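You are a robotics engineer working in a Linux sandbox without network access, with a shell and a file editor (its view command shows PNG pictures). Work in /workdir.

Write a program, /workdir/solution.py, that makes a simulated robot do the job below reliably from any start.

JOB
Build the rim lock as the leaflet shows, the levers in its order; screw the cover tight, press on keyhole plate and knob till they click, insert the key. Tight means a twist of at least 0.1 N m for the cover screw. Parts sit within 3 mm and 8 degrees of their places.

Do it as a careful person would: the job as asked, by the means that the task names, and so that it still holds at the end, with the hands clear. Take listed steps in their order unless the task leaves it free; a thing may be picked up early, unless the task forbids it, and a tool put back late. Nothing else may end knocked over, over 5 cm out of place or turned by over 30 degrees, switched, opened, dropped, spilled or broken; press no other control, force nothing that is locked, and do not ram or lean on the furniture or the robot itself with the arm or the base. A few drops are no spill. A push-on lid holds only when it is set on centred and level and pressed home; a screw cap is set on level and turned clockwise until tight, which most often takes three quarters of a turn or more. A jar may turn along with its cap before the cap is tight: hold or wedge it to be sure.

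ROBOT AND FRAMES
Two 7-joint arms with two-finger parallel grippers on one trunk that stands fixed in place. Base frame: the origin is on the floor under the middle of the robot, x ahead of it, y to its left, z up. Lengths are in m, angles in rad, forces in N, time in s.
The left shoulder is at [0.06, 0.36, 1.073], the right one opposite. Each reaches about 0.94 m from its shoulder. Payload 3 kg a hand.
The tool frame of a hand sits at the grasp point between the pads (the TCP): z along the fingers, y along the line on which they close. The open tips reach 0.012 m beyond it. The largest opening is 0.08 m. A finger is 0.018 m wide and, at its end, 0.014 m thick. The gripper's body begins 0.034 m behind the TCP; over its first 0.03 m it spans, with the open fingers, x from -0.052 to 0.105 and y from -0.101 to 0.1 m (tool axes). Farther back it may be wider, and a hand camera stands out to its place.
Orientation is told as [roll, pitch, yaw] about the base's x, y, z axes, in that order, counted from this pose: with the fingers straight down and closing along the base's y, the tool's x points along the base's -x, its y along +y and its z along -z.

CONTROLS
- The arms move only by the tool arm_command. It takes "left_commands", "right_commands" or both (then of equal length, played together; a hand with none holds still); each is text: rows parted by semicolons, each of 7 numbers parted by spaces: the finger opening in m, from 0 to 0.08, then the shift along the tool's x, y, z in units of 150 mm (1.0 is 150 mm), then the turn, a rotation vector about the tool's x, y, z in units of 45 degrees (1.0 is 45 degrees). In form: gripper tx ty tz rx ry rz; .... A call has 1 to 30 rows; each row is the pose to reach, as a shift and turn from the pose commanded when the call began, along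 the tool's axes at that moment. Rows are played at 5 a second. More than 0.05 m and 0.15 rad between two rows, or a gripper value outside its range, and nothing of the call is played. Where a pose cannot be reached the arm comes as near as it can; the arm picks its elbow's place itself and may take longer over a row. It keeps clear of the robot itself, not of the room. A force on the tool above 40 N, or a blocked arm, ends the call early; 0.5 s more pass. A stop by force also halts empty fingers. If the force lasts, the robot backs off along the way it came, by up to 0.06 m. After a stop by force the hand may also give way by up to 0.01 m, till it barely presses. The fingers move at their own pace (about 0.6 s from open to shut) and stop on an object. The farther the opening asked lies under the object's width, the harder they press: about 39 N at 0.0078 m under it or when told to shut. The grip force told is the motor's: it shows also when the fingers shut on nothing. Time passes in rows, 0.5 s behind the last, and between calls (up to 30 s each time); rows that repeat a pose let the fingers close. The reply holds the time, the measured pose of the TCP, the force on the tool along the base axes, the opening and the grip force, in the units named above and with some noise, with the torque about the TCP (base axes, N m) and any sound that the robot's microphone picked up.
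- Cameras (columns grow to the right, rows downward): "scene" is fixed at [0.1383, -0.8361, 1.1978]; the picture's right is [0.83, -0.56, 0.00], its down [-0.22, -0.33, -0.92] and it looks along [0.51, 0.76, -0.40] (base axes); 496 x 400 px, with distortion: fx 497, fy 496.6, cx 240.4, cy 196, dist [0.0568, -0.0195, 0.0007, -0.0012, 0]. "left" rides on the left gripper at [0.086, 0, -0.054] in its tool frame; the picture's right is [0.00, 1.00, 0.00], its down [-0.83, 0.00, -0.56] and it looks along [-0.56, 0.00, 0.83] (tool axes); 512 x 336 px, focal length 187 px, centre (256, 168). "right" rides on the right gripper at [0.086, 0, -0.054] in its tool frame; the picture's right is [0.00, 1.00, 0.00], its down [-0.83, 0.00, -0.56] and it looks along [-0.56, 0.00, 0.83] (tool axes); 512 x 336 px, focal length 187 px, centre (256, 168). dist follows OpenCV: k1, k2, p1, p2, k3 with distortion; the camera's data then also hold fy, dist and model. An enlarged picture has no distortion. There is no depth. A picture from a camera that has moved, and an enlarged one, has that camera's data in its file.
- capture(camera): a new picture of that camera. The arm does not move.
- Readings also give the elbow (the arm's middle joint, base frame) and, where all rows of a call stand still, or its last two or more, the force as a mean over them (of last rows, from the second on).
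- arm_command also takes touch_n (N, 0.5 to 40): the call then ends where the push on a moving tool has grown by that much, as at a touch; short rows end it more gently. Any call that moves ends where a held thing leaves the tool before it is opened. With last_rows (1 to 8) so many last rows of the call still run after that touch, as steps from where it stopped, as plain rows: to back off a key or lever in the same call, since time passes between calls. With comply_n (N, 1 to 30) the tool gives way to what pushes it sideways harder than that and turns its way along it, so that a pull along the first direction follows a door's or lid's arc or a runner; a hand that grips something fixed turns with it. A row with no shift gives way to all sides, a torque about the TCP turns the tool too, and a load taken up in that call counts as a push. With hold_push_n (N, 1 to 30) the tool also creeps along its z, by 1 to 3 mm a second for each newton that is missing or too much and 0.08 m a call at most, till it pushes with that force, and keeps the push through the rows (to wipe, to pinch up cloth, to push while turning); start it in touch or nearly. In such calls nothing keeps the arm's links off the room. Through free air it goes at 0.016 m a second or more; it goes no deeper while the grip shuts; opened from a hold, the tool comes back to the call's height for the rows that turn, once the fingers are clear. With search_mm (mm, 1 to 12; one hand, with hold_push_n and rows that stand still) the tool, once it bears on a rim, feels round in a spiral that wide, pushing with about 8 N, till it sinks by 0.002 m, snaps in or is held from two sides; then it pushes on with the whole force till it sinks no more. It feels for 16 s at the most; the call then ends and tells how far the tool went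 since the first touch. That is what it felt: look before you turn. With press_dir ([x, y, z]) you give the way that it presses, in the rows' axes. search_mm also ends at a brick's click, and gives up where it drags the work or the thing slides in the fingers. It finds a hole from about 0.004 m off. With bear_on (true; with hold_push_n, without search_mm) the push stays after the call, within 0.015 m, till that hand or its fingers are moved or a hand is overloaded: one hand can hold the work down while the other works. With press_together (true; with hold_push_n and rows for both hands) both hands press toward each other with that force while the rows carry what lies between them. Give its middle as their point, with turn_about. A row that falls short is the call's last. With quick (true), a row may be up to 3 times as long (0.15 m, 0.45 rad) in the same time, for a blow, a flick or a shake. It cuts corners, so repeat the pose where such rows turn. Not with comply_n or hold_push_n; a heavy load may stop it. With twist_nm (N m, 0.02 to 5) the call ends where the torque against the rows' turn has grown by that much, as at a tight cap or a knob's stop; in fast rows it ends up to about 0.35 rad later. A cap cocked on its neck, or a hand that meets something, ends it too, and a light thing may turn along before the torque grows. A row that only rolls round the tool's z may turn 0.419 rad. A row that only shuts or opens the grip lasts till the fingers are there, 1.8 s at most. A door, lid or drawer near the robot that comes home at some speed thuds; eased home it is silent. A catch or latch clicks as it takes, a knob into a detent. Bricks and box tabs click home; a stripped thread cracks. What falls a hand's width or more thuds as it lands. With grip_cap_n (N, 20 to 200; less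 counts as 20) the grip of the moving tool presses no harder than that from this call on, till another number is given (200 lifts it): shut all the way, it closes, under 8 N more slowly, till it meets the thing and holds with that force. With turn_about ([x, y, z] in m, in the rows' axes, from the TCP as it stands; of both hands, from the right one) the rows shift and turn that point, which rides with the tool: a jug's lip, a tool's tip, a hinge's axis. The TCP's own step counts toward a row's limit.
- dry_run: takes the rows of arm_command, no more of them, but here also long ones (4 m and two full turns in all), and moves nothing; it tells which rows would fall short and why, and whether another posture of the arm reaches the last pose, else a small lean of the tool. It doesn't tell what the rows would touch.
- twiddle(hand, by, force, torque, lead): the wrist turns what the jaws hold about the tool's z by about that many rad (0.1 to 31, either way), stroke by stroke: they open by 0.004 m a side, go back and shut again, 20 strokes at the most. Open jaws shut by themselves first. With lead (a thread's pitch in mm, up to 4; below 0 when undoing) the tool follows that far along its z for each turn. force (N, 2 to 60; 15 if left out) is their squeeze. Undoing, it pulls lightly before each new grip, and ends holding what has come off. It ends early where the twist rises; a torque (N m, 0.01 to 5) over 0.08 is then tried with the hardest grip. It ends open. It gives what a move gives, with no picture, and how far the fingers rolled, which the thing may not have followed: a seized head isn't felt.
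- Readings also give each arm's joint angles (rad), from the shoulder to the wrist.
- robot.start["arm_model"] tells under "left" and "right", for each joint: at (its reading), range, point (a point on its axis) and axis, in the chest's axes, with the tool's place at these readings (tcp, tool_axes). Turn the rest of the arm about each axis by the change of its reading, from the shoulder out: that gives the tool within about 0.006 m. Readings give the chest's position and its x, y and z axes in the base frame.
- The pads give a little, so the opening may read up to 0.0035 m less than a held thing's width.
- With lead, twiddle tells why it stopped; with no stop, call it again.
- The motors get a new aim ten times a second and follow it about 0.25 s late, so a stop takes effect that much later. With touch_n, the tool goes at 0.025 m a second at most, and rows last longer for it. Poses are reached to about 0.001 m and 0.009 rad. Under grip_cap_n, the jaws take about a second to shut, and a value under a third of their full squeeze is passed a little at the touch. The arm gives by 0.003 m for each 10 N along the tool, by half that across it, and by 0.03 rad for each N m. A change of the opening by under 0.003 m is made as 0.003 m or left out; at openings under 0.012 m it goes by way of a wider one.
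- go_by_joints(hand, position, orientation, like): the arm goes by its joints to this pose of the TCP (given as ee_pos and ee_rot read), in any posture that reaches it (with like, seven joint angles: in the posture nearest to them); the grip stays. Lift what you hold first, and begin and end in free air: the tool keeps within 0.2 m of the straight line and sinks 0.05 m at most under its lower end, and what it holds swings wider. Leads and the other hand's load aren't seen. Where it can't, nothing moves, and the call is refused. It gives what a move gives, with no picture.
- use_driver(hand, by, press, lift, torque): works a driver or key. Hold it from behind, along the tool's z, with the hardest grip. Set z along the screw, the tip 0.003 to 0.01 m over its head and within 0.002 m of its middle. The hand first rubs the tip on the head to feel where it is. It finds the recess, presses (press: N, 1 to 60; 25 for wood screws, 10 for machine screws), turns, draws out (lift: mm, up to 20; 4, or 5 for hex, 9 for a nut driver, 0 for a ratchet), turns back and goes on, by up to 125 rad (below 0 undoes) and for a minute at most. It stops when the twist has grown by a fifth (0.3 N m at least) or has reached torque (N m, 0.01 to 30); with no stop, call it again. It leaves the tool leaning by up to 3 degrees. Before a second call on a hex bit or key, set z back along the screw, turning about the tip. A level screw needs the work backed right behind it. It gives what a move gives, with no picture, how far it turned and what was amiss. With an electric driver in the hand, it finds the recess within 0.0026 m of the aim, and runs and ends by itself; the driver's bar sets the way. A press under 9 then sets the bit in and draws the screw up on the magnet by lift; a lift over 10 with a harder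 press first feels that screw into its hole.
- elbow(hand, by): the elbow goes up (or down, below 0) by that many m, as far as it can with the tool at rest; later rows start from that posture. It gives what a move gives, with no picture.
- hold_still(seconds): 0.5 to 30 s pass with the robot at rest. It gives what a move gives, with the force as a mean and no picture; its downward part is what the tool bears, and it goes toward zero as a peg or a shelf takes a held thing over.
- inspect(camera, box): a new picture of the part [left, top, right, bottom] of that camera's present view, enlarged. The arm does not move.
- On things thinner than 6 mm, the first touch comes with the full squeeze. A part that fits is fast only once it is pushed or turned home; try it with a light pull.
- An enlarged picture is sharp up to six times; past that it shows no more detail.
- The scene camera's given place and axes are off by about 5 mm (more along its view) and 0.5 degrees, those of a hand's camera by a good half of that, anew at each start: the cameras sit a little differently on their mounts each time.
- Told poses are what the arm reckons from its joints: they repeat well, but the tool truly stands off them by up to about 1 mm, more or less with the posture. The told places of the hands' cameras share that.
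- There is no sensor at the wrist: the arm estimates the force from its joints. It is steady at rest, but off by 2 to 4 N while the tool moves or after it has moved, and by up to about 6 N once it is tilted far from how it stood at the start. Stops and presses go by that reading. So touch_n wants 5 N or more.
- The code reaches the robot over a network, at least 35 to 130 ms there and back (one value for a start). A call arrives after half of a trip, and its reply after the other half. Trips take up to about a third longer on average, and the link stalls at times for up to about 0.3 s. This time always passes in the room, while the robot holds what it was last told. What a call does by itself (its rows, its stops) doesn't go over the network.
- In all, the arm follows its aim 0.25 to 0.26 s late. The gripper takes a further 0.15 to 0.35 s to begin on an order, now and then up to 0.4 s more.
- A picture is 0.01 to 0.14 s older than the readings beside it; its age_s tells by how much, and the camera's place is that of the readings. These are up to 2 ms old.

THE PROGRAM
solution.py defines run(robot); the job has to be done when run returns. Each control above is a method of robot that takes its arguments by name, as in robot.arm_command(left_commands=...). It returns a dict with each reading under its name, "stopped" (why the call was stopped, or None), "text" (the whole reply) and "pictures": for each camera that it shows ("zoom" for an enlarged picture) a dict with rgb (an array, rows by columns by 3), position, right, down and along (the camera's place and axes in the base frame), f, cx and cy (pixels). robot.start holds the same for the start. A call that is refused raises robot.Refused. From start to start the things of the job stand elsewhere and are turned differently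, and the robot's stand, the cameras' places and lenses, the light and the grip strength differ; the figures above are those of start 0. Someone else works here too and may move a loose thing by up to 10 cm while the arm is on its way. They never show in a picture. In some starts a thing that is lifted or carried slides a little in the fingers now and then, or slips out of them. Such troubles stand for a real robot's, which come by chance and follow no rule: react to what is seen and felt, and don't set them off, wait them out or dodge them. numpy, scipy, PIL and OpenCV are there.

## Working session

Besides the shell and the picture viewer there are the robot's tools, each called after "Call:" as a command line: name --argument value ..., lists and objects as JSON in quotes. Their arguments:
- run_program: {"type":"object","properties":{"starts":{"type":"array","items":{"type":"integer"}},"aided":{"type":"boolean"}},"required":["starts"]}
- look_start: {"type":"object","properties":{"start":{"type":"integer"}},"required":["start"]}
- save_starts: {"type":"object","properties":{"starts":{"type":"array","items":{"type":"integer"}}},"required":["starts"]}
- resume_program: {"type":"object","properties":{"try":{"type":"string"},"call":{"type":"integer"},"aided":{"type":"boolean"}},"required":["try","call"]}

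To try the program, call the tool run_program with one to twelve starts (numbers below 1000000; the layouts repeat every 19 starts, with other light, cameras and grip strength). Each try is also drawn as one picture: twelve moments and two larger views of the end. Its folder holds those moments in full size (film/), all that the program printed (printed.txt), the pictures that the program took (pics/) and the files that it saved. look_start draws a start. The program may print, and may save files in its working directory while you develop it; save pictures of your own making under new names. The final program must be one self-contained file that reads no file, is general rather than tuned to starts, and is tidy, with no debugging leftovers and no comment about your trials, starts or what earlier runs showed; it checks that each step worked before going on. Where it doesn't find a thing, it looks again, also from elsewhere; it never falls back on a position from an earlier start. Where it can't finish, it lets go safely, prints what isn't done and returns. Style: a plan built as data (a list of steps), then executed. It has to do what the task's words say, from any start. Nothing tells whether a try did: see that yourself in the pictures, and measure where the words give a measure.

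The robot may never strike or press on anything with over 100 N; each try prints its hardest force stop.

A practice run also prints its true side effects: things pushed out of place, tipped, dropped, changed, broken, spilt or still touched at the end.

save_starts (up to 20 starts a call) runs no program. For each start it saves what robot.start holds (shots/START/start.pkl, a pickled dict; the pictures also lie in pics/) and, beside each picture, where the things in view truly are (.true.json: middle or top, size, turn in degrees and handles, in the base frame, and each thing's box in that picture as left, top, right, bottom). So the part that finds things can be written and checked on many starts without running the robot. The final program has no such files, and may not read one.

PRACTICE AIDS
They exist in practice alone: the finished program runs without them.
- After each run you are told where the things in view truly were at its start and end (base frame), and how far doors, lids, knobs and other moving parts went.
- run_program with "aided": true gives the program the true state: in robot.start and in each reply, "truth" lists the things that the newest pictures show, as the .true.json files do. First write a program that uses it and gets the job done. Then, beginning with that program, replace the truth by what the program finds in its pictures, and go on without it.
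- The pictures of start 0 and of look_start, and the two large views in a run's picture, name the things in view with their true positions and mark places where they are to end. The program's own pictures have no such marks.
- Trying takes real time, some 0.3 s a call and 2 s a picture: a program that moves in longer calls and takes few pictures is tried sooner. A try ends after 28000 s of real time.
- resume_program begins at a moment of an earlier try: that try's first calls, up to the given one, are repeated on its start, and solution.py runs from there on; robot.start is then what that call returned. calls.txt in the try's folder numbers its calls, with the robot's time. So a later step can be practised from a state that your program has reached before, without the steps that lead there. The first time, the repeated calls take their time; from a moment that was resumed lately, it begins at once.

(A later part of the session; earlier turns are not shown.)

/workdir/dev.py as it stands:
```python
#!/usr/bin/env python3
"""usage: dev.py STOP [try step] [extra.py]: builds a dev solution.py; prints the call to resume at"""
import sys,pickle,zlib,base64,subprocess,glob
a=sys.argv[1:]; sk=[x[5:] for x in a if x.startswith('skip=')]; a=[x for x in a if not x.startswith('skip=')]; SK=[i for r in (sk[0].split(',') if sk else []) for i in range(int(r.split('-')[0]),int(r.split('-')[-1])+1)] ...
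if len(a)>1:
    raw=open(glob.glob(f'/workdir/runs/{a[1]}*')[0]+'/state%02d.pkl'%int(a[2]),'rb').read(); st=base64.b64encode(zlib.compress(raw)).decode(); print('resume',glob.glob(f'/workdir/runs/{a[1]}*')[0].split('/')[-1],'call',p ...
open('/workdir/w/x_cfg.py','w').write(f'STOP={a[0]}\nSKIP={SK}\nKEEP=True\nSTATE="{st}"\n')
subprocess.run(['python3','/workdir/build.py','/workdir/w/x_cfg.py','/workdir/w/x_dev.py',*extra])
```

Call:
run_program --starts '[60,61,62,63]' --aided true

```text
start 60: the program ran to its end; ended at 380 s after 249 calls; force stops 0; side effects: none; picture: runs/040_start60/film.png
truly, at the start (base frame, m): rim lock case middle [0.796, -0.085, 0.758], turned -98.0 degrees; dead bolt middle [0.892, 0.138, 0.75], turned -83.0 degrees; red lever middle [0.691, 0.138, 0.757], turned -94.0 degrees; yellow lever middle [0.757, 0.237, 0.757], turned -94.0 degrees; green lever middle [0.634, 0.142, 0.757], turned -94.0 degrees; blue lever middle [0.699, 0.241, 0.757], turned -94.0 degrees; white lever middle [0.749, 0.133, 0.757], turned -94.0 degrees; bevelled latch middle [0.823, 0.235, 0.749], turned -86.0 degrees; brass follower middle [0.742, 0.399, 0.75], turned -116.0 degrees; copper link middle [0.824, -0.277, 0.758], turned -91.0 degrees; snib slide middle [0.867, -0.308, 0.758], turned -91.0 degrees; black lock cover middle [0.825, -0.431, 0.746], turned -93.0 degrees; square spindle middle [0.703, -0.238, 0.773], turned -91.0 degrees; brass rose middle [0.645, 0.245, 0.752], turned -94.0 degrees; long door key middle [0.703, -0.31, 0.786], turned -91.0 degrees; cover screw middle [0.643, -0.236, 0.756], turned -91.0 degrees
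truly, at the end (base frame, m): rim lock case middle [0.756, -0.099, 0.758], turned -98.0 degrees; dead bolt middle [0.74, -0.117, 0.756], turned -98.0 degrees; red lever middle [0.785, -0.041, 0.761], turned -157.0 degrees; yellow lever middle [0.743, -0.054, 0.763], turned -89.0 degrees; green lever middle [0.634, 0.142, 0.757], turned -94.0 degrees; blue lever middle [0.699, 0.241, 0.757], turned -94.0 degrees; white lever middle [0.749, 0.133, 0.757], turned -94.0 degrees; bevelled latch middle [0.823, 0.235, 0.749], turned -86.0 degrees; brass follower middle [0.742, 0.399, 0.75], turned -116.0 degrees; latch spring middle [0.833, -0.256, 0.759], turned -91.0 degrees; copper link middle [0.788, -0.281, 0.758], turned -91.0 degrees; snib slide middle [0.831, -0.312, 0.758], turned -91.0 degrees; black lock cover middle [0.825, -0.431, 0.746], turned -93.0 degrees; square spindle middle [0.667, -0.242, 0.773], turned -91.0 degrees; brass rose middle [0.645, 0.245, 0.752], turned -94.0 degrees; long door key middle [0.667, -0.315, 0.786], turned -91.0 degrees
fit the bolt: the bolt is not where it was
fit lever 1: the red lever slipped out of the right hand
fit lever 1: the red lever was not found
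fit lever 1: the red lever was not found
fit lever 1: the red lever was not found
FAILED 10
fit lever 2: the yellow lever slipped out of the right hand
fit lever 2: the yellow lever was not found
CRASH ^^^^^
  File "solution.py", line 976, in play
    stopped = self.order(self.robot.arm_command, **{f"{self.side}_commands": text}, **options)
  File "solution.py", line 914, in order
    return self.read(control(**arguments))["stopped"]
                     ~~~~~~~^^^^^^^^^^^^^
  File "solution.py", line 2419, in g
    if time.time()-T0>CAP[0]: CAP[0]=1e9; raise TimeoutError('real time cap')
                                          ^^^^^^^^^^^^^^^^^^^^^^^^^^^^^^^^^^^
TimeoutError: real time cap

FAILED 11
end 04:01 562 s

start 61: the program ran to its end; ended at 380 s after 231 calls; force stops 0; side effects: none; picture: runs/040_start61/film.png
truly, at the start (base frame, m): rim lock case middle [0.809, -0.077, 0.758], turned -89.0 degrees; dead bolt middle [0.877, 0.139, 0.75], turned -102.0 degrees; red lever middle [0.702, 0.142, 0.757], turned -80.0 degrees; yellow lever middle [0.74, 0.254, 0.757], turned -80.0 degrees; green lever middle [0.645, 0.131, 0.757], turned -80.0 degrees; blue lever middle [0.683, 0.244, 0.757], turned -80.0 degrees; white lever middle [0.759, 0.152, 0.757], turned -80.0 degrees; bevelled latch middle [0.839, 0.328, 0.749], turned -72.0 degrees; brass follower middle [0.697, 0.351, 0.75], turned -94.0 degrees; copper link middle [0.801, -0.283, 0.758], turned -94.0 degrees; snib slide middle [0.843, -0.316, 0.758], turned -94.0 degrees; black lock cover middle [0.707, -0.473, 0.746], turned -80.0 degrees; square spindle middle [0.682, -0.24, 0.773], turned -94.0 degrees; brass rose middle [0.63, 0.234, 0.752], turned -80.0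 degrees; long door key middle [0.679, -0.312, 0.786], turned -93.0 degrees; cover screw middle [0.622, -0.236, 0.756], turned -94.0 degrees
truly, at the end (base frame, m): rim lock case middle [0.767, -0.092, 0.758], turned -89.0 degrees; dead bolt middle [0.754, -0.11, 0.756], turned -89.0 degrees; red lever middle [0.751, -0.029, 0.764], turned -89.0 degrees; yellow lever middle [0.661, 0.008, 0.741], turned -90.0 degrees; green lever middle [0.645, 0.131, 0.757], turned -80.0 degrees; blue lever middle [0.683, 0.244, 0.757], turned -80.0 degrees; white lever middle [0.759, 0.152, 0.757], turned -80.0 degrees; bevelled latch middle [0.839, 0.328, 0.749], turned -72.0 degrees; brass follower middle [0.697, 0.351, 0.75], turned -94.0 degrees; latch spring middle [0.833, -0.26, 0.759], turned -93.0 degrees; copper link middle [0.788, -0.284, 0.758], turned -93.0 degrees; snib slide middle [0.83, -0.316, 0.758], turned -93.0 degrees; black lock cover middle [0.707, -0.473, 0.746], turned -80.0 degrees; square spindle middle [0.667, -0.241, 0.773], turned -93.0 degrees; brass rose middle [0.63, 0.234, 0.752], turned -80.0 degrees; long door key middle [0.665, -0.313, 0.786], turned -93.0 degrees
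fit lever 1: the red lever is not where it was
fit lever 1: the red lever slipped out of the right hand
fit lever 1: the red lever was not found
fit lever 1: the red lever was not found
FAILED 10
fit lever 2: the yellow lever slipped out of the left hand
CRASH ^^^^^
  File "solution.py", line 976, in play
    stopped = self.order(self.robot.arm_command, **{f"{self.side}_commands": text}, **options)
  File "solution.py", line 914, in order
    return self.read(control(**arguments))["stopped"]
                     ~~~~~~~^^^^^^^^^^^^^
  File "solution.py", line 2419, in g
    if time.time()-T0>CAP[0]: CAP[0]=1e9; raise TimeoutError('real time cap')
                                          ^^^^^^^^^^^^^^^^^^^^^^^^^^^^^^^^^^^
TimeoutError: real time cap

FAILED 11
end 04:01 547 s

start 62: the program ran to its end; ended at 386 s after 223 calls; force stops 0; side effects: none; picture: runs/040_start62/film.png
truly, at the start (base frame, m): rim lock case middle [0.806, -0.089, 0.758], turned -94.0 degrees; dead bolt middle [0.867, 0.099, 0.75], turned -95.0 degrees; red lever middle [0.683, 0.146, 0.757], turned -97.0 degrees; yellow lever middle [0.753, 0.243, 0.757], turned -97.0 degrees; green lever middle [0.625, 0.153, 0.757], turned -97.0 degrees; blue lever middle [0.695, 0.25, 0.757], turned -97.0 degrees; white lever middle [0.74, 0.139, 0.757], turned -97.0 degrees; bevelled latch middle [0.839, 0.264, 0.749], turned -93.0 degrees; brass follower middle [0.842, 0.393, 0.75], turned -104.0 degrees; latch spring middle [0.863, -0.249, 0.759], turned -90.0 degrees; copper link middle [0.819, -0.275, 0.758], turned -90.0 degrees; snib slide middle [0.863, -0.305, 0.758], turned -90.0 degrees; black lock cover middle [0.793, -0.444, 0.746], turned -80.0 degrees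; square spindle middle [0.697, -0.239, 0.773], turned -90.0 degrees; brass rose middle [0.641, 0.256, 0.752], turned -97.0 degrees; long door key middle [0.699, -0.311, 0.786], turned -90.0 degrees
truly, at the end (base frame, m): rim lock case middle [0.765, -0.103, 0.758], turned -94.0 degrees; dead bolt middle [0.75, -0.121, 0.756], turned -94.0 degrees; red lever middle [0.751, -0.108, 0.75], turned -94.0 degrees; yellow lever middle [0.754, -0.069, 0.767], turned -88.0 degrees; green lever middle [0.625, 0.153, 0.757], turned -97.0 degrees; blue lever middle [0.695, 0.25, 0.757], turned -97.0 degrees; white lever middle [0.74, 0.139, 0.757], turned -97.0 degrees; bevelled latch middle [0.839, 0.264, 0.749], turned -93.0 degrees; brass follower middle [0.842, 0.393, 0.75], turned -104.0 degrees; latch spring middle [0.833, -0.252, 0.759], turned -90.0 degrees; copper link middle [0.789, -0.278, 0.758], turned -90.0 degrees; snib slide middle [0.833, -0.308, 0.758], turned -90.0 degrees; black lock cover middle [0.793, -0.444, 0.746], turned -80.0 degrees; square spindle middle [0.668, -0.242, 0.773], turned -90.0 degrees; brass rose middle [0.641, 0.256, 0.752], turned -97.0 degrees; long door key middle [0.669, -0.315, 0.786], turned -90.0 degrees
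fit lever 1: the red lever slipped out of the right hand
fit lever 2: the yellow lever slipped out of the right hand
fit lever 2: the yellow lever was not found
CRASH ^^^^^
  File "solution.py", line 976, in play
    stopped = self.order(self.robot.arm_command, **{f"{self.side}_commands": text}, **options)
  File "solution.py", line 914, in order
    return self.read(control(**arguments))["stopped"]
                     ~~~~~~~^^^^^^^^^^^^^
  File "solution.py", line 2419, in g
    if time.time()-T0>CAP[0]: CAP[0]=1e9; raise TimeoutError('real time cap')
                                          ^^^^^^^^^^^^^^^^^^^^^^^^^^^^^^^^^^^
TimeoutError: real time cap

FAILED 11
end 04:01 559 s

start 63: the program ran to its end; ended at 388 s after 232 calls; force stops 0; side effects: none; picture: runs/040_start63/film.png
truly, at the start (base frame, m): rim lock case middle [0.798, -0.064, 0.758], turned -101.0 degrees; dead bolt middle [0.823, 0.133, 0.75], turned -95.0 degrees; red lever middle [0.7, 0.166, 0.757], turned -91.0 degrees; yellow lever middle [0.759, 0.269, 0.757], turned -91.0 degrees; green lever middle [0.642, 0.167, 0.757], turned -91.0 degrees; blue lever middle [0.701, 0.27, 0.757], turned -91.0 degrees; white lever middle [0.758, 0.165, 0.757], turned -91.0 degrees; bevelled latch middle [0.897, 0.198, 0.749], turned -104.0 degrees; brass follower middle [0.641, 0.349, 0.75], turned -82.0 degrees; copper link middle [0.793, -0.29, 0.758], turned -91.0 degrees; snib slide middle [0.837, -0.321, 0.758], turned -91.0 degrees; black lock cover middle [0.759, -0.458, 0.746], turned -103.0 degrees; square spindle middle [0.672, -0.253, 0.773], turned -91.0 degrees; brass rose middle [0.647, 0.271, 0.752], turned -91.0 degrees; long door key middle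 [0.673, -0.325, 0.786], turned -91.0 degrees; cover screw middle [0.612, -0.253, 0.756], turned -91.0 degrees
truly, at the end (base frame, m): rim lock case middle [0.757, -0.081, 0.758], turned -101.0 degrees; dead bolt middle [0.741, -0.096, 0.756], turned -101.0 degrees; red lever middle [0.743, -0.084, 0.75], turned -101.0 degrees; yellow lever middle [0.753, -0.037, 0.764], turned -100.0 degrees; green lever middle [0.642, 0.167, 0.757], turned -91.0 degrees; blue lever middle [0.701, 0.27, 0.757], turned -91.0 degrees; white lever middle [0.758, 0.165, 0.757], turned -91.0 degrees; bevelled latch middle [0.897, 0.198, 0.749], turned -104.0 degrees; brass follower middle [0.641, 0.349, 0.75], turned -82.0 degrees; latch spring middle [0.838, -0.265, 0.759], turned -91.0 degrees; copper link middle [0.793, -0.29, 0.758], turned -91.0 degrees; snib slide middle [0.837, -0.321, 0.758], turned -91.0 degrees; black lock cover middle [0.759, -0.458, 0.746], turned -103.0 degrees; square spindle middle [0.672, -0.253, 0.773], turned -91.0 degrees; brass rose middle [0.647, 0.271, 0.752], turned -91.0 degrees; long door key middle [0.673, -0.325, 0.786], turned -91.0 degrees
fit lever 1: the red lever slipped out of the right hand
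fit lever 2: the yellow lever slipped out of the right hand
fit lever 2: the yellow lever was not found
fit lever 2: the yellow lever was not found
CRASH ^^^^^
  File "solution.py", line 976, in play
    stopped = self.order(self.robot.arm_command, **{f"{self.side}_commands": text}, **options)
  File "solution.py", line 914, in order
    return self.read(control(**arguments))["stopped"]
                     ~~~~~~~^^^^^^^^^^^^^
  File "solution.py", line 2419, in g
    if time.time()-T0>CAP[0]: CAP[0]=1e9; raise TimeoutError('real time cap')
                                          ^^^^^^^^^^^^^^^^^^^^^^^^^^^^^^^^^^^
TimeoutError: real time cap

FAILED 11
end 04:01 565 s
```

```bash
cd /workdir; for s in 60 61 62 63; do echo == $s; f=runs/040_start$s/log.txt; grep -E "TRUE rim" $f | tail -1;  grep -A2 -E "DROPTEST" $f | grep -E "DROP|TRUE"; n=$(grep -n DROPTEST $f | head -1 | cut -d: -f1); sed -n "$n,\$p" $f | grep -E "confirm|PRINT|check" | cut -c1-130; done
```

```text
== 60
    TRUE rim lock case [756. -99. 758.] -98.0 0
DROPTEST red lever 78
    TRUE red lever [753. -26. 767.] -98.0 34
DROPTEST yellow lever 45
    TRUE yellow lever [743. -54. 763.] -89.0 33
PRINT fit lever 1: the red lever slipped out of the right hand
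PRINT fit lever 1: the red lever was not found
PRINT fit lever 1: the red lever was not found
PRINT fit lever 1: the red lever was not found
PRINT FAILED 10
  fit130 check lever p=[761.21 264.69 756.04] yaw -94.3 tilt 0.1 share 0.72 n 266 d0=[-0.6   1.38  0.02] [-0.    0.06  0.24]
  fit131 check lever p=[761.21 264.8  756.23] yaw -94.3 tilt 0.2 share 0.72 n 265 d0=[-0.72  1.38  0.2 ] [-0.03  0.17  0.23]
  fit132 check lever p=[685.09  46.36 740.5 ] yaw -105.0 tilt 0.2 share 0.80 n 281 d0=[ 0.22 -1.91  0.5 ] [-0.    0.16 -0.01]
PRINT fit lever 2: the yellow lever slipped out of the right hand
PRINT fit lever 2: the yellow lever was not found
PRINT CRASH ^^^^^
PRINT FAILED 11
== 61
    TRUE rim lock case [767. -92. 758.] -89.0 0
DROPTEST red lever 67
    TRUE red lever [751. -29. 764.] -89.0 23
PRINT fit lever 1: the red lever slipped out of the right hand
PRINT fit lever 1: the red lever was not found
PRINT fit lever 1: the red lever was not found
PRINT FAILED 10
  fit107 check lever p=[734.58 281.66 756.04] yaw -79.9 tilt 0.1 share 0.75 n 270 d0=[-1.05 -0.69  0.02] [-0.    0.1   0.19]
PRINT fit lever 2: the yellow lever slipped out of the left hand
  fit161 confirm lever p=[728.36 271.6  755.53] yaw -75.4 tilt 1.2 share 0.54 n 409 d0=[ 0.09  0.69 -1.12] [ 0.43  0.32 -0.24]
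  fit162 check lever p=[726.77 272.69 756.48] yaw -75.5 tilt 1.1 share 0.77 n 275 d0=[-1.45 -1.26 -0.24] [-0.05  0.12 -0.1 ]
  fit163 check lever p=[660.02  34.96 740.6 ] yaw -89.6 tilt 0.2 share 0.76 n 268 d0=[2.04 0.02 0.6 ] [-0.01  0.23  0.39]
PRINT CRASH ^^^^^
PRINT FAILED 11
== 62
    TRUE rim lock case [ 765. -103.  758.] -94.0 0
DROPTEST red lever 55
    TRUE red lever [753. -53. 772.] -94.0 6
DROPTEST yellow lever 40
    TRUE yellow lever [754. -69. 767.] -88.0 45
PRINT fit lever 1: the red lever slipped out of the right hand
  fit49 confirm lever p=[753.84 -26.48 766.91] yaw -93.7 tilt 6.5 share 0.61 n 482 d0=[ 0.14 -1.09 -0.15] [-1.52 -0.33 -0.13]
  fit50 check lever p=[755.43 -26.37 767.14] yaw -93.6 tilt 6.5 share 0.79 n 278 d0=[-0.18  1.59  0.26] [-0.01 -0.03  0.18]
  fit57 check lever p=[756.95 269.85 756.11] yaw -96.8 tilt 0.1 share 0.75 n 275 d0=[0.1  2.09 0.09] [-0.    0.08  0.14]
  fit58 check lever p=[756.98 270.1  756.48] yaw -96.8 tilt 0.3 share 0.74 n 272 d0=[-0.16  2.08  0.46] [0.   0.31 0.13]
  fit59 check lever p=[670.77  45.68 739.73] yaw -90.1 tilt 0.1 share 0.78 n 274 d0=[ 1.32  0.77 -0.27] [-0.01 -0.07 -0.15]
PRINT fit lever 2: the yellow lever slipped out of the right hand
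PRINT fit lever 2: the yellow lever was not found
PRINT CRASH ^^^^^
PRINT FAILED 11
== 63
    TRUE rim lock case [757. -81. 758.] -101.0 0
DROPTEST red lever 67
    TRUE red lever [756. -21. 763.] -101.0 21
DROPTEST yellow lever 46
    TRUE yellow lever [753. -37. 764.] -100.0 38
PRINT fit lever 1: the red lever slipped out of the right hand
  fit45 confirm lever p=[759.06   5.08 771.02] yaw -100.9 tilt 20.9 share 0.74 n 545 d0=[ 0.15 -0.69 -0.65] [-1.4  -0.8  -0.17]
  fit46 check lever p=[761.61   3.35 770.77] yaw -101.4 tilt 20.9 share 0.67 n 207 d0=[1.12 2.83 0.47] [ 0.21 -0.01 -0.47]
  fit47 check lever p=[761.26   2.07 771.68] yaw -101.0 tilt 19.4 share 0.81 n 260 d0=[2.03 2.74 1.79] [ 0.38 -1.47 -0.13]
  fit48 check lever p=[691.99  65.17 739.89] yaw -120.6 tilt 0.1 share 0.85 n 298 d0=[-0.79 -2.2  -0.11] [ 0.02 -0.09 -0.63]
  fit55 check lever p=[760.65 297.77 755.97] yaw -91.0 tilt 0.1 share 0.75 n 268 d0=[-2.63  0.25 -0.05] [-0.    0.05  0.52]
  fit56 check lever p=[760.68 297.8  756.05] yaw -91.1 tilt 0.7 share 0.75 n 272 d0=[-2.65  0.28  0.03] [0.7  0.14 0.48]
  fit57 check lever p=[690.19  63.48 739.78] yaw -119.9 tilt 0.1 share 0.79 n 277 d0=[ 1.57 -2.92 -0.22] [ 0.02 -0.1   0.08]
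PRINT fit lever 2: the yellow lever slipped out of the right hand
PRINT fit lever 2: the yellow lever was not found
PRINT fit lever 2: the yellow lever was not found
PRINT CRASH ^^^^^
PRINT FAILED 11
```

```bash
cd /workdir; cat src/c_vision.py; cat w/t_spot.py | head -60
```

```text
from a_geometry import *

# ----------------------------------------------------------------------------
# Finding a shape's pose from the edges in pictures
# ----------------------------------------------------------------------------


class Picture:
    """One picture with its camera's pose; `blockers` lists the (shape, pose) pairs in the way."""

    DIRECTIONS = 12
    FAINT = 0.04

    def __init__(self, data, correction=np.eye(4)):
        self.rgb, self.focal = data["rgb"], float(data["f"])
        self.centre = np.array([data["cx"], data["cy"]], np.float32) - 0.5
        axes = Rotation.from_matrix(np.c_[data["right"], data["down"], data["along"]])
        self.told = pose(1000 * np.asarray(data["position"]), axes.as_matrix())
        self.camera = self.told @ correction
        self.blockers = []
        image = cv2.GaussianBlur(np.sqrt(self.rgb.astype(np.float32) + 6), (0, 0), 0.9)
        self.gx = cv2.Sobel(image, cv2.CV_32F, 1, 0, scale=1 / 8)
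        self.gy = cv2.Sobel(image, cv2.CV_32F, 0, 1, scale=1 / 8)
        self._distances = None

    def pixels(self, local):
        return self.centre + local[..., :2] * (self.focal / np.maximum(local[..., 2:], 1))

    def project(self, points):
        return self.pixels(apply(inverse(self.camera), points))

    def inside(self, pixels, border=2):
        size = np.array(self.rgb.shape[1::-1])
        return ((pixels >= border) & (pixels <= size - 1 - border)).all(-1)

    def on_plane(self, pixels, z):
        """Where the rays through these pixels meet the level plane at height z."""
        rays = np.c_[(np.atleast_2d(pixels) - self.centre) / self.focal,
                     np.ones(len(np.atleast_2d(pixels)))] @ self.camera[:3, :3].T
        return self.camera[:3, 3] + rays * ((z - self.camera[2, 3]) / rays[:, 2:])

    def unblocked(self, points, margin=0.5):
        free = self.inside(self.project(points))
        for shape, place in self.blockers:
            back = inverse(place)
            free[free] = ~shape.hides(apply(back, points[free]),
                                      apply(back, self.camera[:3, 3]), margin)
        return free

    def edges_of(self, shape, place):
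        """The shape's edge points that show here, and their normals in the picture."""
        shown = shape.seen_from(apply(inverse(place), self.camera[:3, 3]))
        shown = shown[self.unblocked(apply(place, shape.points[shown]))]
        points = shape.points[shown]
        along = (self.project(apply(place, points + 0.05 * shape.tangents[shown]))
                 - self.project(apply(place, points)))
        length = np.linalg.norm(along, axis=1)
        keep = length > 0.3 * np.max(length, initial=0)
        return points[keep], unit(along[keep]) @ np.array([[0.0, 1.0], [-1.0, 0.0]])

    def nearest_edges(self, pixels, normals, reach):
        """Offset along each normal to the best edge within reach (px), and its strength."""
        steps = np.arange(-int(reach) - 2, int(reach) + 3)
        where = (pixels[:, None] + steps[None, :, None] * normals[:, None]).astype(np.float32)
        gx, gy = (cv2.remap(g, where[..., 0], where[..., 1], cv2.INTER_LINEAR)
                  for g in (self.gx, self.gy))
        nx, ny = normals[:, 0, None, None], normals[:, 1, None, None]
        across = np.linalg.norm(gx * nx + gy * ny, axis=2)
        along = np.linalg.norm(gx * ny - gy * nx, axis=2)[:, 1:-1]
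        before, here, after = across[:, :-2], across[:, 1:-1], across[:, 2:]
        peak = (here > before) & (here >= after) & (here > self.FAINT) & (along < 0.6 * here)
        offset = steps[1:-1] + 0.5 * (before - after) / np.minimum(before - 2 * here + after, -1e-6)
        strength = np.where(peak, here / (here + 0.15), 0)
        best = (strength * np.exp(-2 * (offset / (reach + 1)) ** 2)).argmax(1)
        rows = np.arange(len(pixels))
        return offset[rows, best], strength[rows, best]

    def edge_distances(self):
        """For each direction, a map of the distance (px) to the nearest edge of that direction."""
        if self._distances is None:
            xx, yy, xy = ((a * b).sum(2) for a, b in
                          ((self.gx, self.gx), (self.gy, self.gy), (self.gx, self.gy)))
            angle = 0.5 * np.arctan2(2 * xy, xx - yy)
            size = np.sqrt(0.5 * (xx + yy + np.hypot(xx - yy, 2 * xy)))
            floor = max(0.09, 3.5 * float(np.median(size)))
            dx, dy = ((400 * size * f(angle)).astype(np.int16) for f in (np.cos, np.sin))
            edges = cv2.Canny(dx, dy, 400 * floor, 640 * floor, L2gradient=True) > 0
            maps = []
            for k in range(self.DIRECTIONS):
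                fits = edges & (np.abs(wrap(np.degrees(angle) - 180 * k / self.DIRECTIONS, 180)) < 16)
                maps.append(cv2.distanceTransform((~fits).astype(np.uint8), cv2.DIST_L2, 3))
            self._distances = np.minimum(maps, 1000)
        return self._distances


def resampled(source, target, size):
    """A picture as another lens at the same place would show it, and which pixels it covers."""
    scale = target["f"] / source["f"]
    offset = [target[key] - scale * source[key] + (scale - 1) / 2 for key in ("cx", "cy")]
    mapping = np.c_[scale * np.eye(2), offset]
    rgb = source["rgb"].astype(np.float32)
    covered = cv2.warpAffine(np.ones(rgb.shape[:2], np.uint8), mapping, size, flags=cv2.INTER_NEAREST)
    return cv2.warpAffine(rgb, mapping, size, borderMode=cv2.BORDER_REPLICATE), covered > 0


def grid(*spans):
    """All shifts on a grid; each span is (reach, step) for one axis."""
    axes = [np.arange(-(reach // step), reach // step + 1) * step for reach, step in spans]
    shifts = np.stack(np.meshgrid(*axes, indexing="ij"), -1).reshape(-1, len(spans))
    return np.pad(shifts, ((0, 0), (0, 3 - len(spans))))


def edge_support(picture, shape, place, shifts, slack):
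    """For each shift of the place: how many of the shape's edge points meet an edge, and of how many."""
    points, normals = picture.edges_of(shape, place)
    total = len(points)
    if not total:
        return np.zeros(len(shifts)), 0
    maps = picture.edge_distances()
    local = apply(inverse(picture.camera) @ place, points).astype(np.float32)
    moves = (shifts @ picture.camera[:3, :3]).astype(np.float32)
    which = np.round(np.arctan2(normals[:, 1], normals[:, 0]) / np.pi * len(maps)).astype(int) % len(maps)
    spread = max(1.0, slack * picture.focal / np.median(local[:, 2]))
    support, kept = np.zeros(len(shifts)), np.arange(len(shifts))
    for count in (24, 160):
        some = np.unique(np.linspace(0, total - 1, count).astype(int))
        pixels = np.rint(picture.pixels(local[some] + moves[kept, None])).astype(np.int32)
        u = np.clip(pixels[..., 0], 0, maps.shape[2] - 1)
        v = np.clip(pixels[..., 1], 0, maps.shape[1] - 1)
        near = 1 / (1 + (maps[which[some], v, u] / spread) ** 2) ** 2
        mean = np.where((u == pixels[..., 0]) & (v == pixels[..., 1]), near, 0.15).mean(1)
        support[kept] = mean * (0.8 if count == 24 else 1)
        kept = kept[np.argsort(-mean)[:150 + len(shifts) // 30]]
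    return support * total, total


def best_guesses(pictures, shape, places, shifts, slack, count=4):
    """Tries every shift (base axes) of every place; gives the best poses that differ."""
    scores = np.zeros((len(places), len(shifts)), np.float32)
    for row, place in enumerate(places):
        support, totals = zip(*(edge_support(picture, shape, place, shifts, slack) for picture in pictures))
        scores[row] = sum(support) / (sum(totals) + 10)
    guesses = []
    probe = shape.corners[:: 1 + len(shape.corners) // 20]
    for index in np.argsort(-scores, axis=None)[:100 * count]:
        row, column = np.unravel_index(index, scores.shape)
        guess = pose(shifts[column]) @ places[row]
        if all(np.abs(apply(guess, probe) - apply(other, probe)).max() > 2.5 * slack
               for other in guesses):
            guesses.append(guess)
        if len(guesses) == count:
            break
    return guesses


class Fit:
    """A fitted pose; `share` is the part of the expected edges that was found."""

    def __init__(self, place, share, count):
        self.pose, self.share, self.count = place, share, count
        self.score = share * count / (count + 20)


def refine(pictures, shape, guess, doubt, reaches=(2.0, 1.2, 0.8, 0.5, 0.35, 0.3),
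           prior=None, frame=np.eye(4)):
    """Pulls the shape onto the edges.

    `doubt` gives the spread (mm, degrees) round the prior pose, along and about the axes of
    `frame`, which is given in the shape's frame.
    """
    anchor = (guess if prior is None else prior) @ frame
    stiffness = 1 / np.r_[doubt[:3], np.radians(doubt[3:])] ** 2
    place, back = guess @ frame, inverse(frame)
    share, count = 0.0, 0
    for reach in reaches:
        slopes, misses, weights, limits = [], [], [], []
        for picture in pictures:
            points, normals = picture.edges_of(shape, place @ back)
            if not len(points):
                continue
            points = apply(back, points)
            view = inverse(picture.camera) @ place
            local = apply(view, points)
            scale = picture.focal / local[:, 2]
            offset, strength = picture.nearest_edges(picture.pixels(local), normals,
                                                     max(1.0, reach * np.median(scale)))
            pull = np.c_[normals, -(normals * local[:, :2]).sum(1) / local[:, 2]] @ view[:3, :3]
            slopes.append(np.c_[pull, np.cross(points, pull)])
            misses.append(offset / scale)
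            weights.append(strength / (0.2 ** 2 + (1.0 / scale) ** 2))
            limits.append(np.maximum(reach, 1.5 / scale))
        if not slopes:
            return Fit(guess, 0.0, 0)
        slope, miss, weight, limit = map(np.concatenate, (slopes, misses, weights, limits))
        weight *= min(1, 60 / max(np.count_nonzero(weight), 1))
        drift, step = to_vector(inverse(anchor) @ place), np.zeros(6)
        for _ in range(5):
            trust = weight / (1 + ((miss - slope @ step) / (0.4 * limit)) ** 2) ** 2
            step = np.linalg.solve(slope.T @ (slope * trust[:, None]) + np.diag(stiffness),
                                   slope.T @ (trust * miss) - stiffness * drift)
        place = place @ from_vector(step)
        found = (weight > 0) & (np.abs(miss - slope @ step) < 0.7 * limit)
        share, count = found.mean(), int(found.sum())
    return Fit(place @ back, share, count)


def best_fit(pictures, shape, guesses, doubt, favour=0.0, **options):
    """The best of the fits from these guesses; another has to beat the first one's score by `favour`."""
    fits = [refine(pictures, shape, guess, doubt, **options) for guess in guesses]
    return max(fits, key=lambda fit: fit.score + favour * (fit is fits[0]))


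def search(picture, kind, area, heights, rests=(np.eye(4),), count=6):
    """Fits of a kind of thing anywhere in an area (x0, x1, y0, y1), the best first."""
    shape = kind.shape
    slack = float(np.clip(shape.radius / 14, 1.5, 6))
    step = np.degrees(2 * slack / shape.radius)
    cells = np.maximum(np.round(np.diff(area)[::2] / max(170, 2.5 * shape.radius)), 1).astype(int)
    reach = np.diff(area)[::2] / cells / 2
    shifts = grid((reach[0] + slack, 1.5 * slack), (reach[1] + slack, 1.5 * slack))
    places = []
    for rest in rests:
        period = kind.period if tilt_of(rest) % 180 < 1 else 360
        yaws = np.linspace(0, period, int(period / step) + 1, endpoint=False)
        centred = shift(*-apply(rest, shape.middle)[:2]) @ rest
        places += [flat(area[0] + (2 * i + 1) * reach[0], area[2] + (2 * j + 1) * reach[1], z, yaw) @ centred
                   for i in range(cells[0]) for j in range(cells[1]) for z in heights for yaw in yaws]
    reaches = (2 * slack, 1.5 * slack, slack, 1.2, 0.8, 0.6)
    fits = [refine([picture], shape, guess, [10, 10, 0.5, 0.2, 0.2, 10], reaches, frame=level_frame(guess))
            for guess in best_guesses([picture], shape, places, shifts, slack, count)]
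    return sorted(fits, key=lambda fit: -fit.score)


def level_frame(place):
    """The base's axes, told in the frame of a thing at this pose."""
    return pose(rotation=place[:3, :3].T)
from st import *
import f_lookout
w=state('037_start27',4)
of=w.lookout.fit_among
def fa(*a):
    f=of(*a)
    if f.share>.4: print('   ',len(a[2]),f.pose[:3,3],round(yaw_of(f.pose)),round(tilt_of(f.pose),1),round(f.share,2),f.count,w.bench.ground_of('cover').settled(a[1],f.pose) is not None)
    return f
w.lookout.fit_among=fa
for n in (7,57):
    P,d=loadfit('037_start27',n); t=time.time()
    pl=w.lookout.spot(P,'cover',(600,930,-320,0))
    if pl:
        g=next(Planner(w.bench,'cover').grasps(w.right,pl[0],w.target_of('cover')),None); print(g and g.lean())
```

```bash
cd /workdir; rm -rf w/src_v9; cp -r src w/src_v9; python3 dev.py 99; df -h /workdir | tail -1
```

```text
2458 lines
/dev/vda        252G  7.9G   74G  10% /
```

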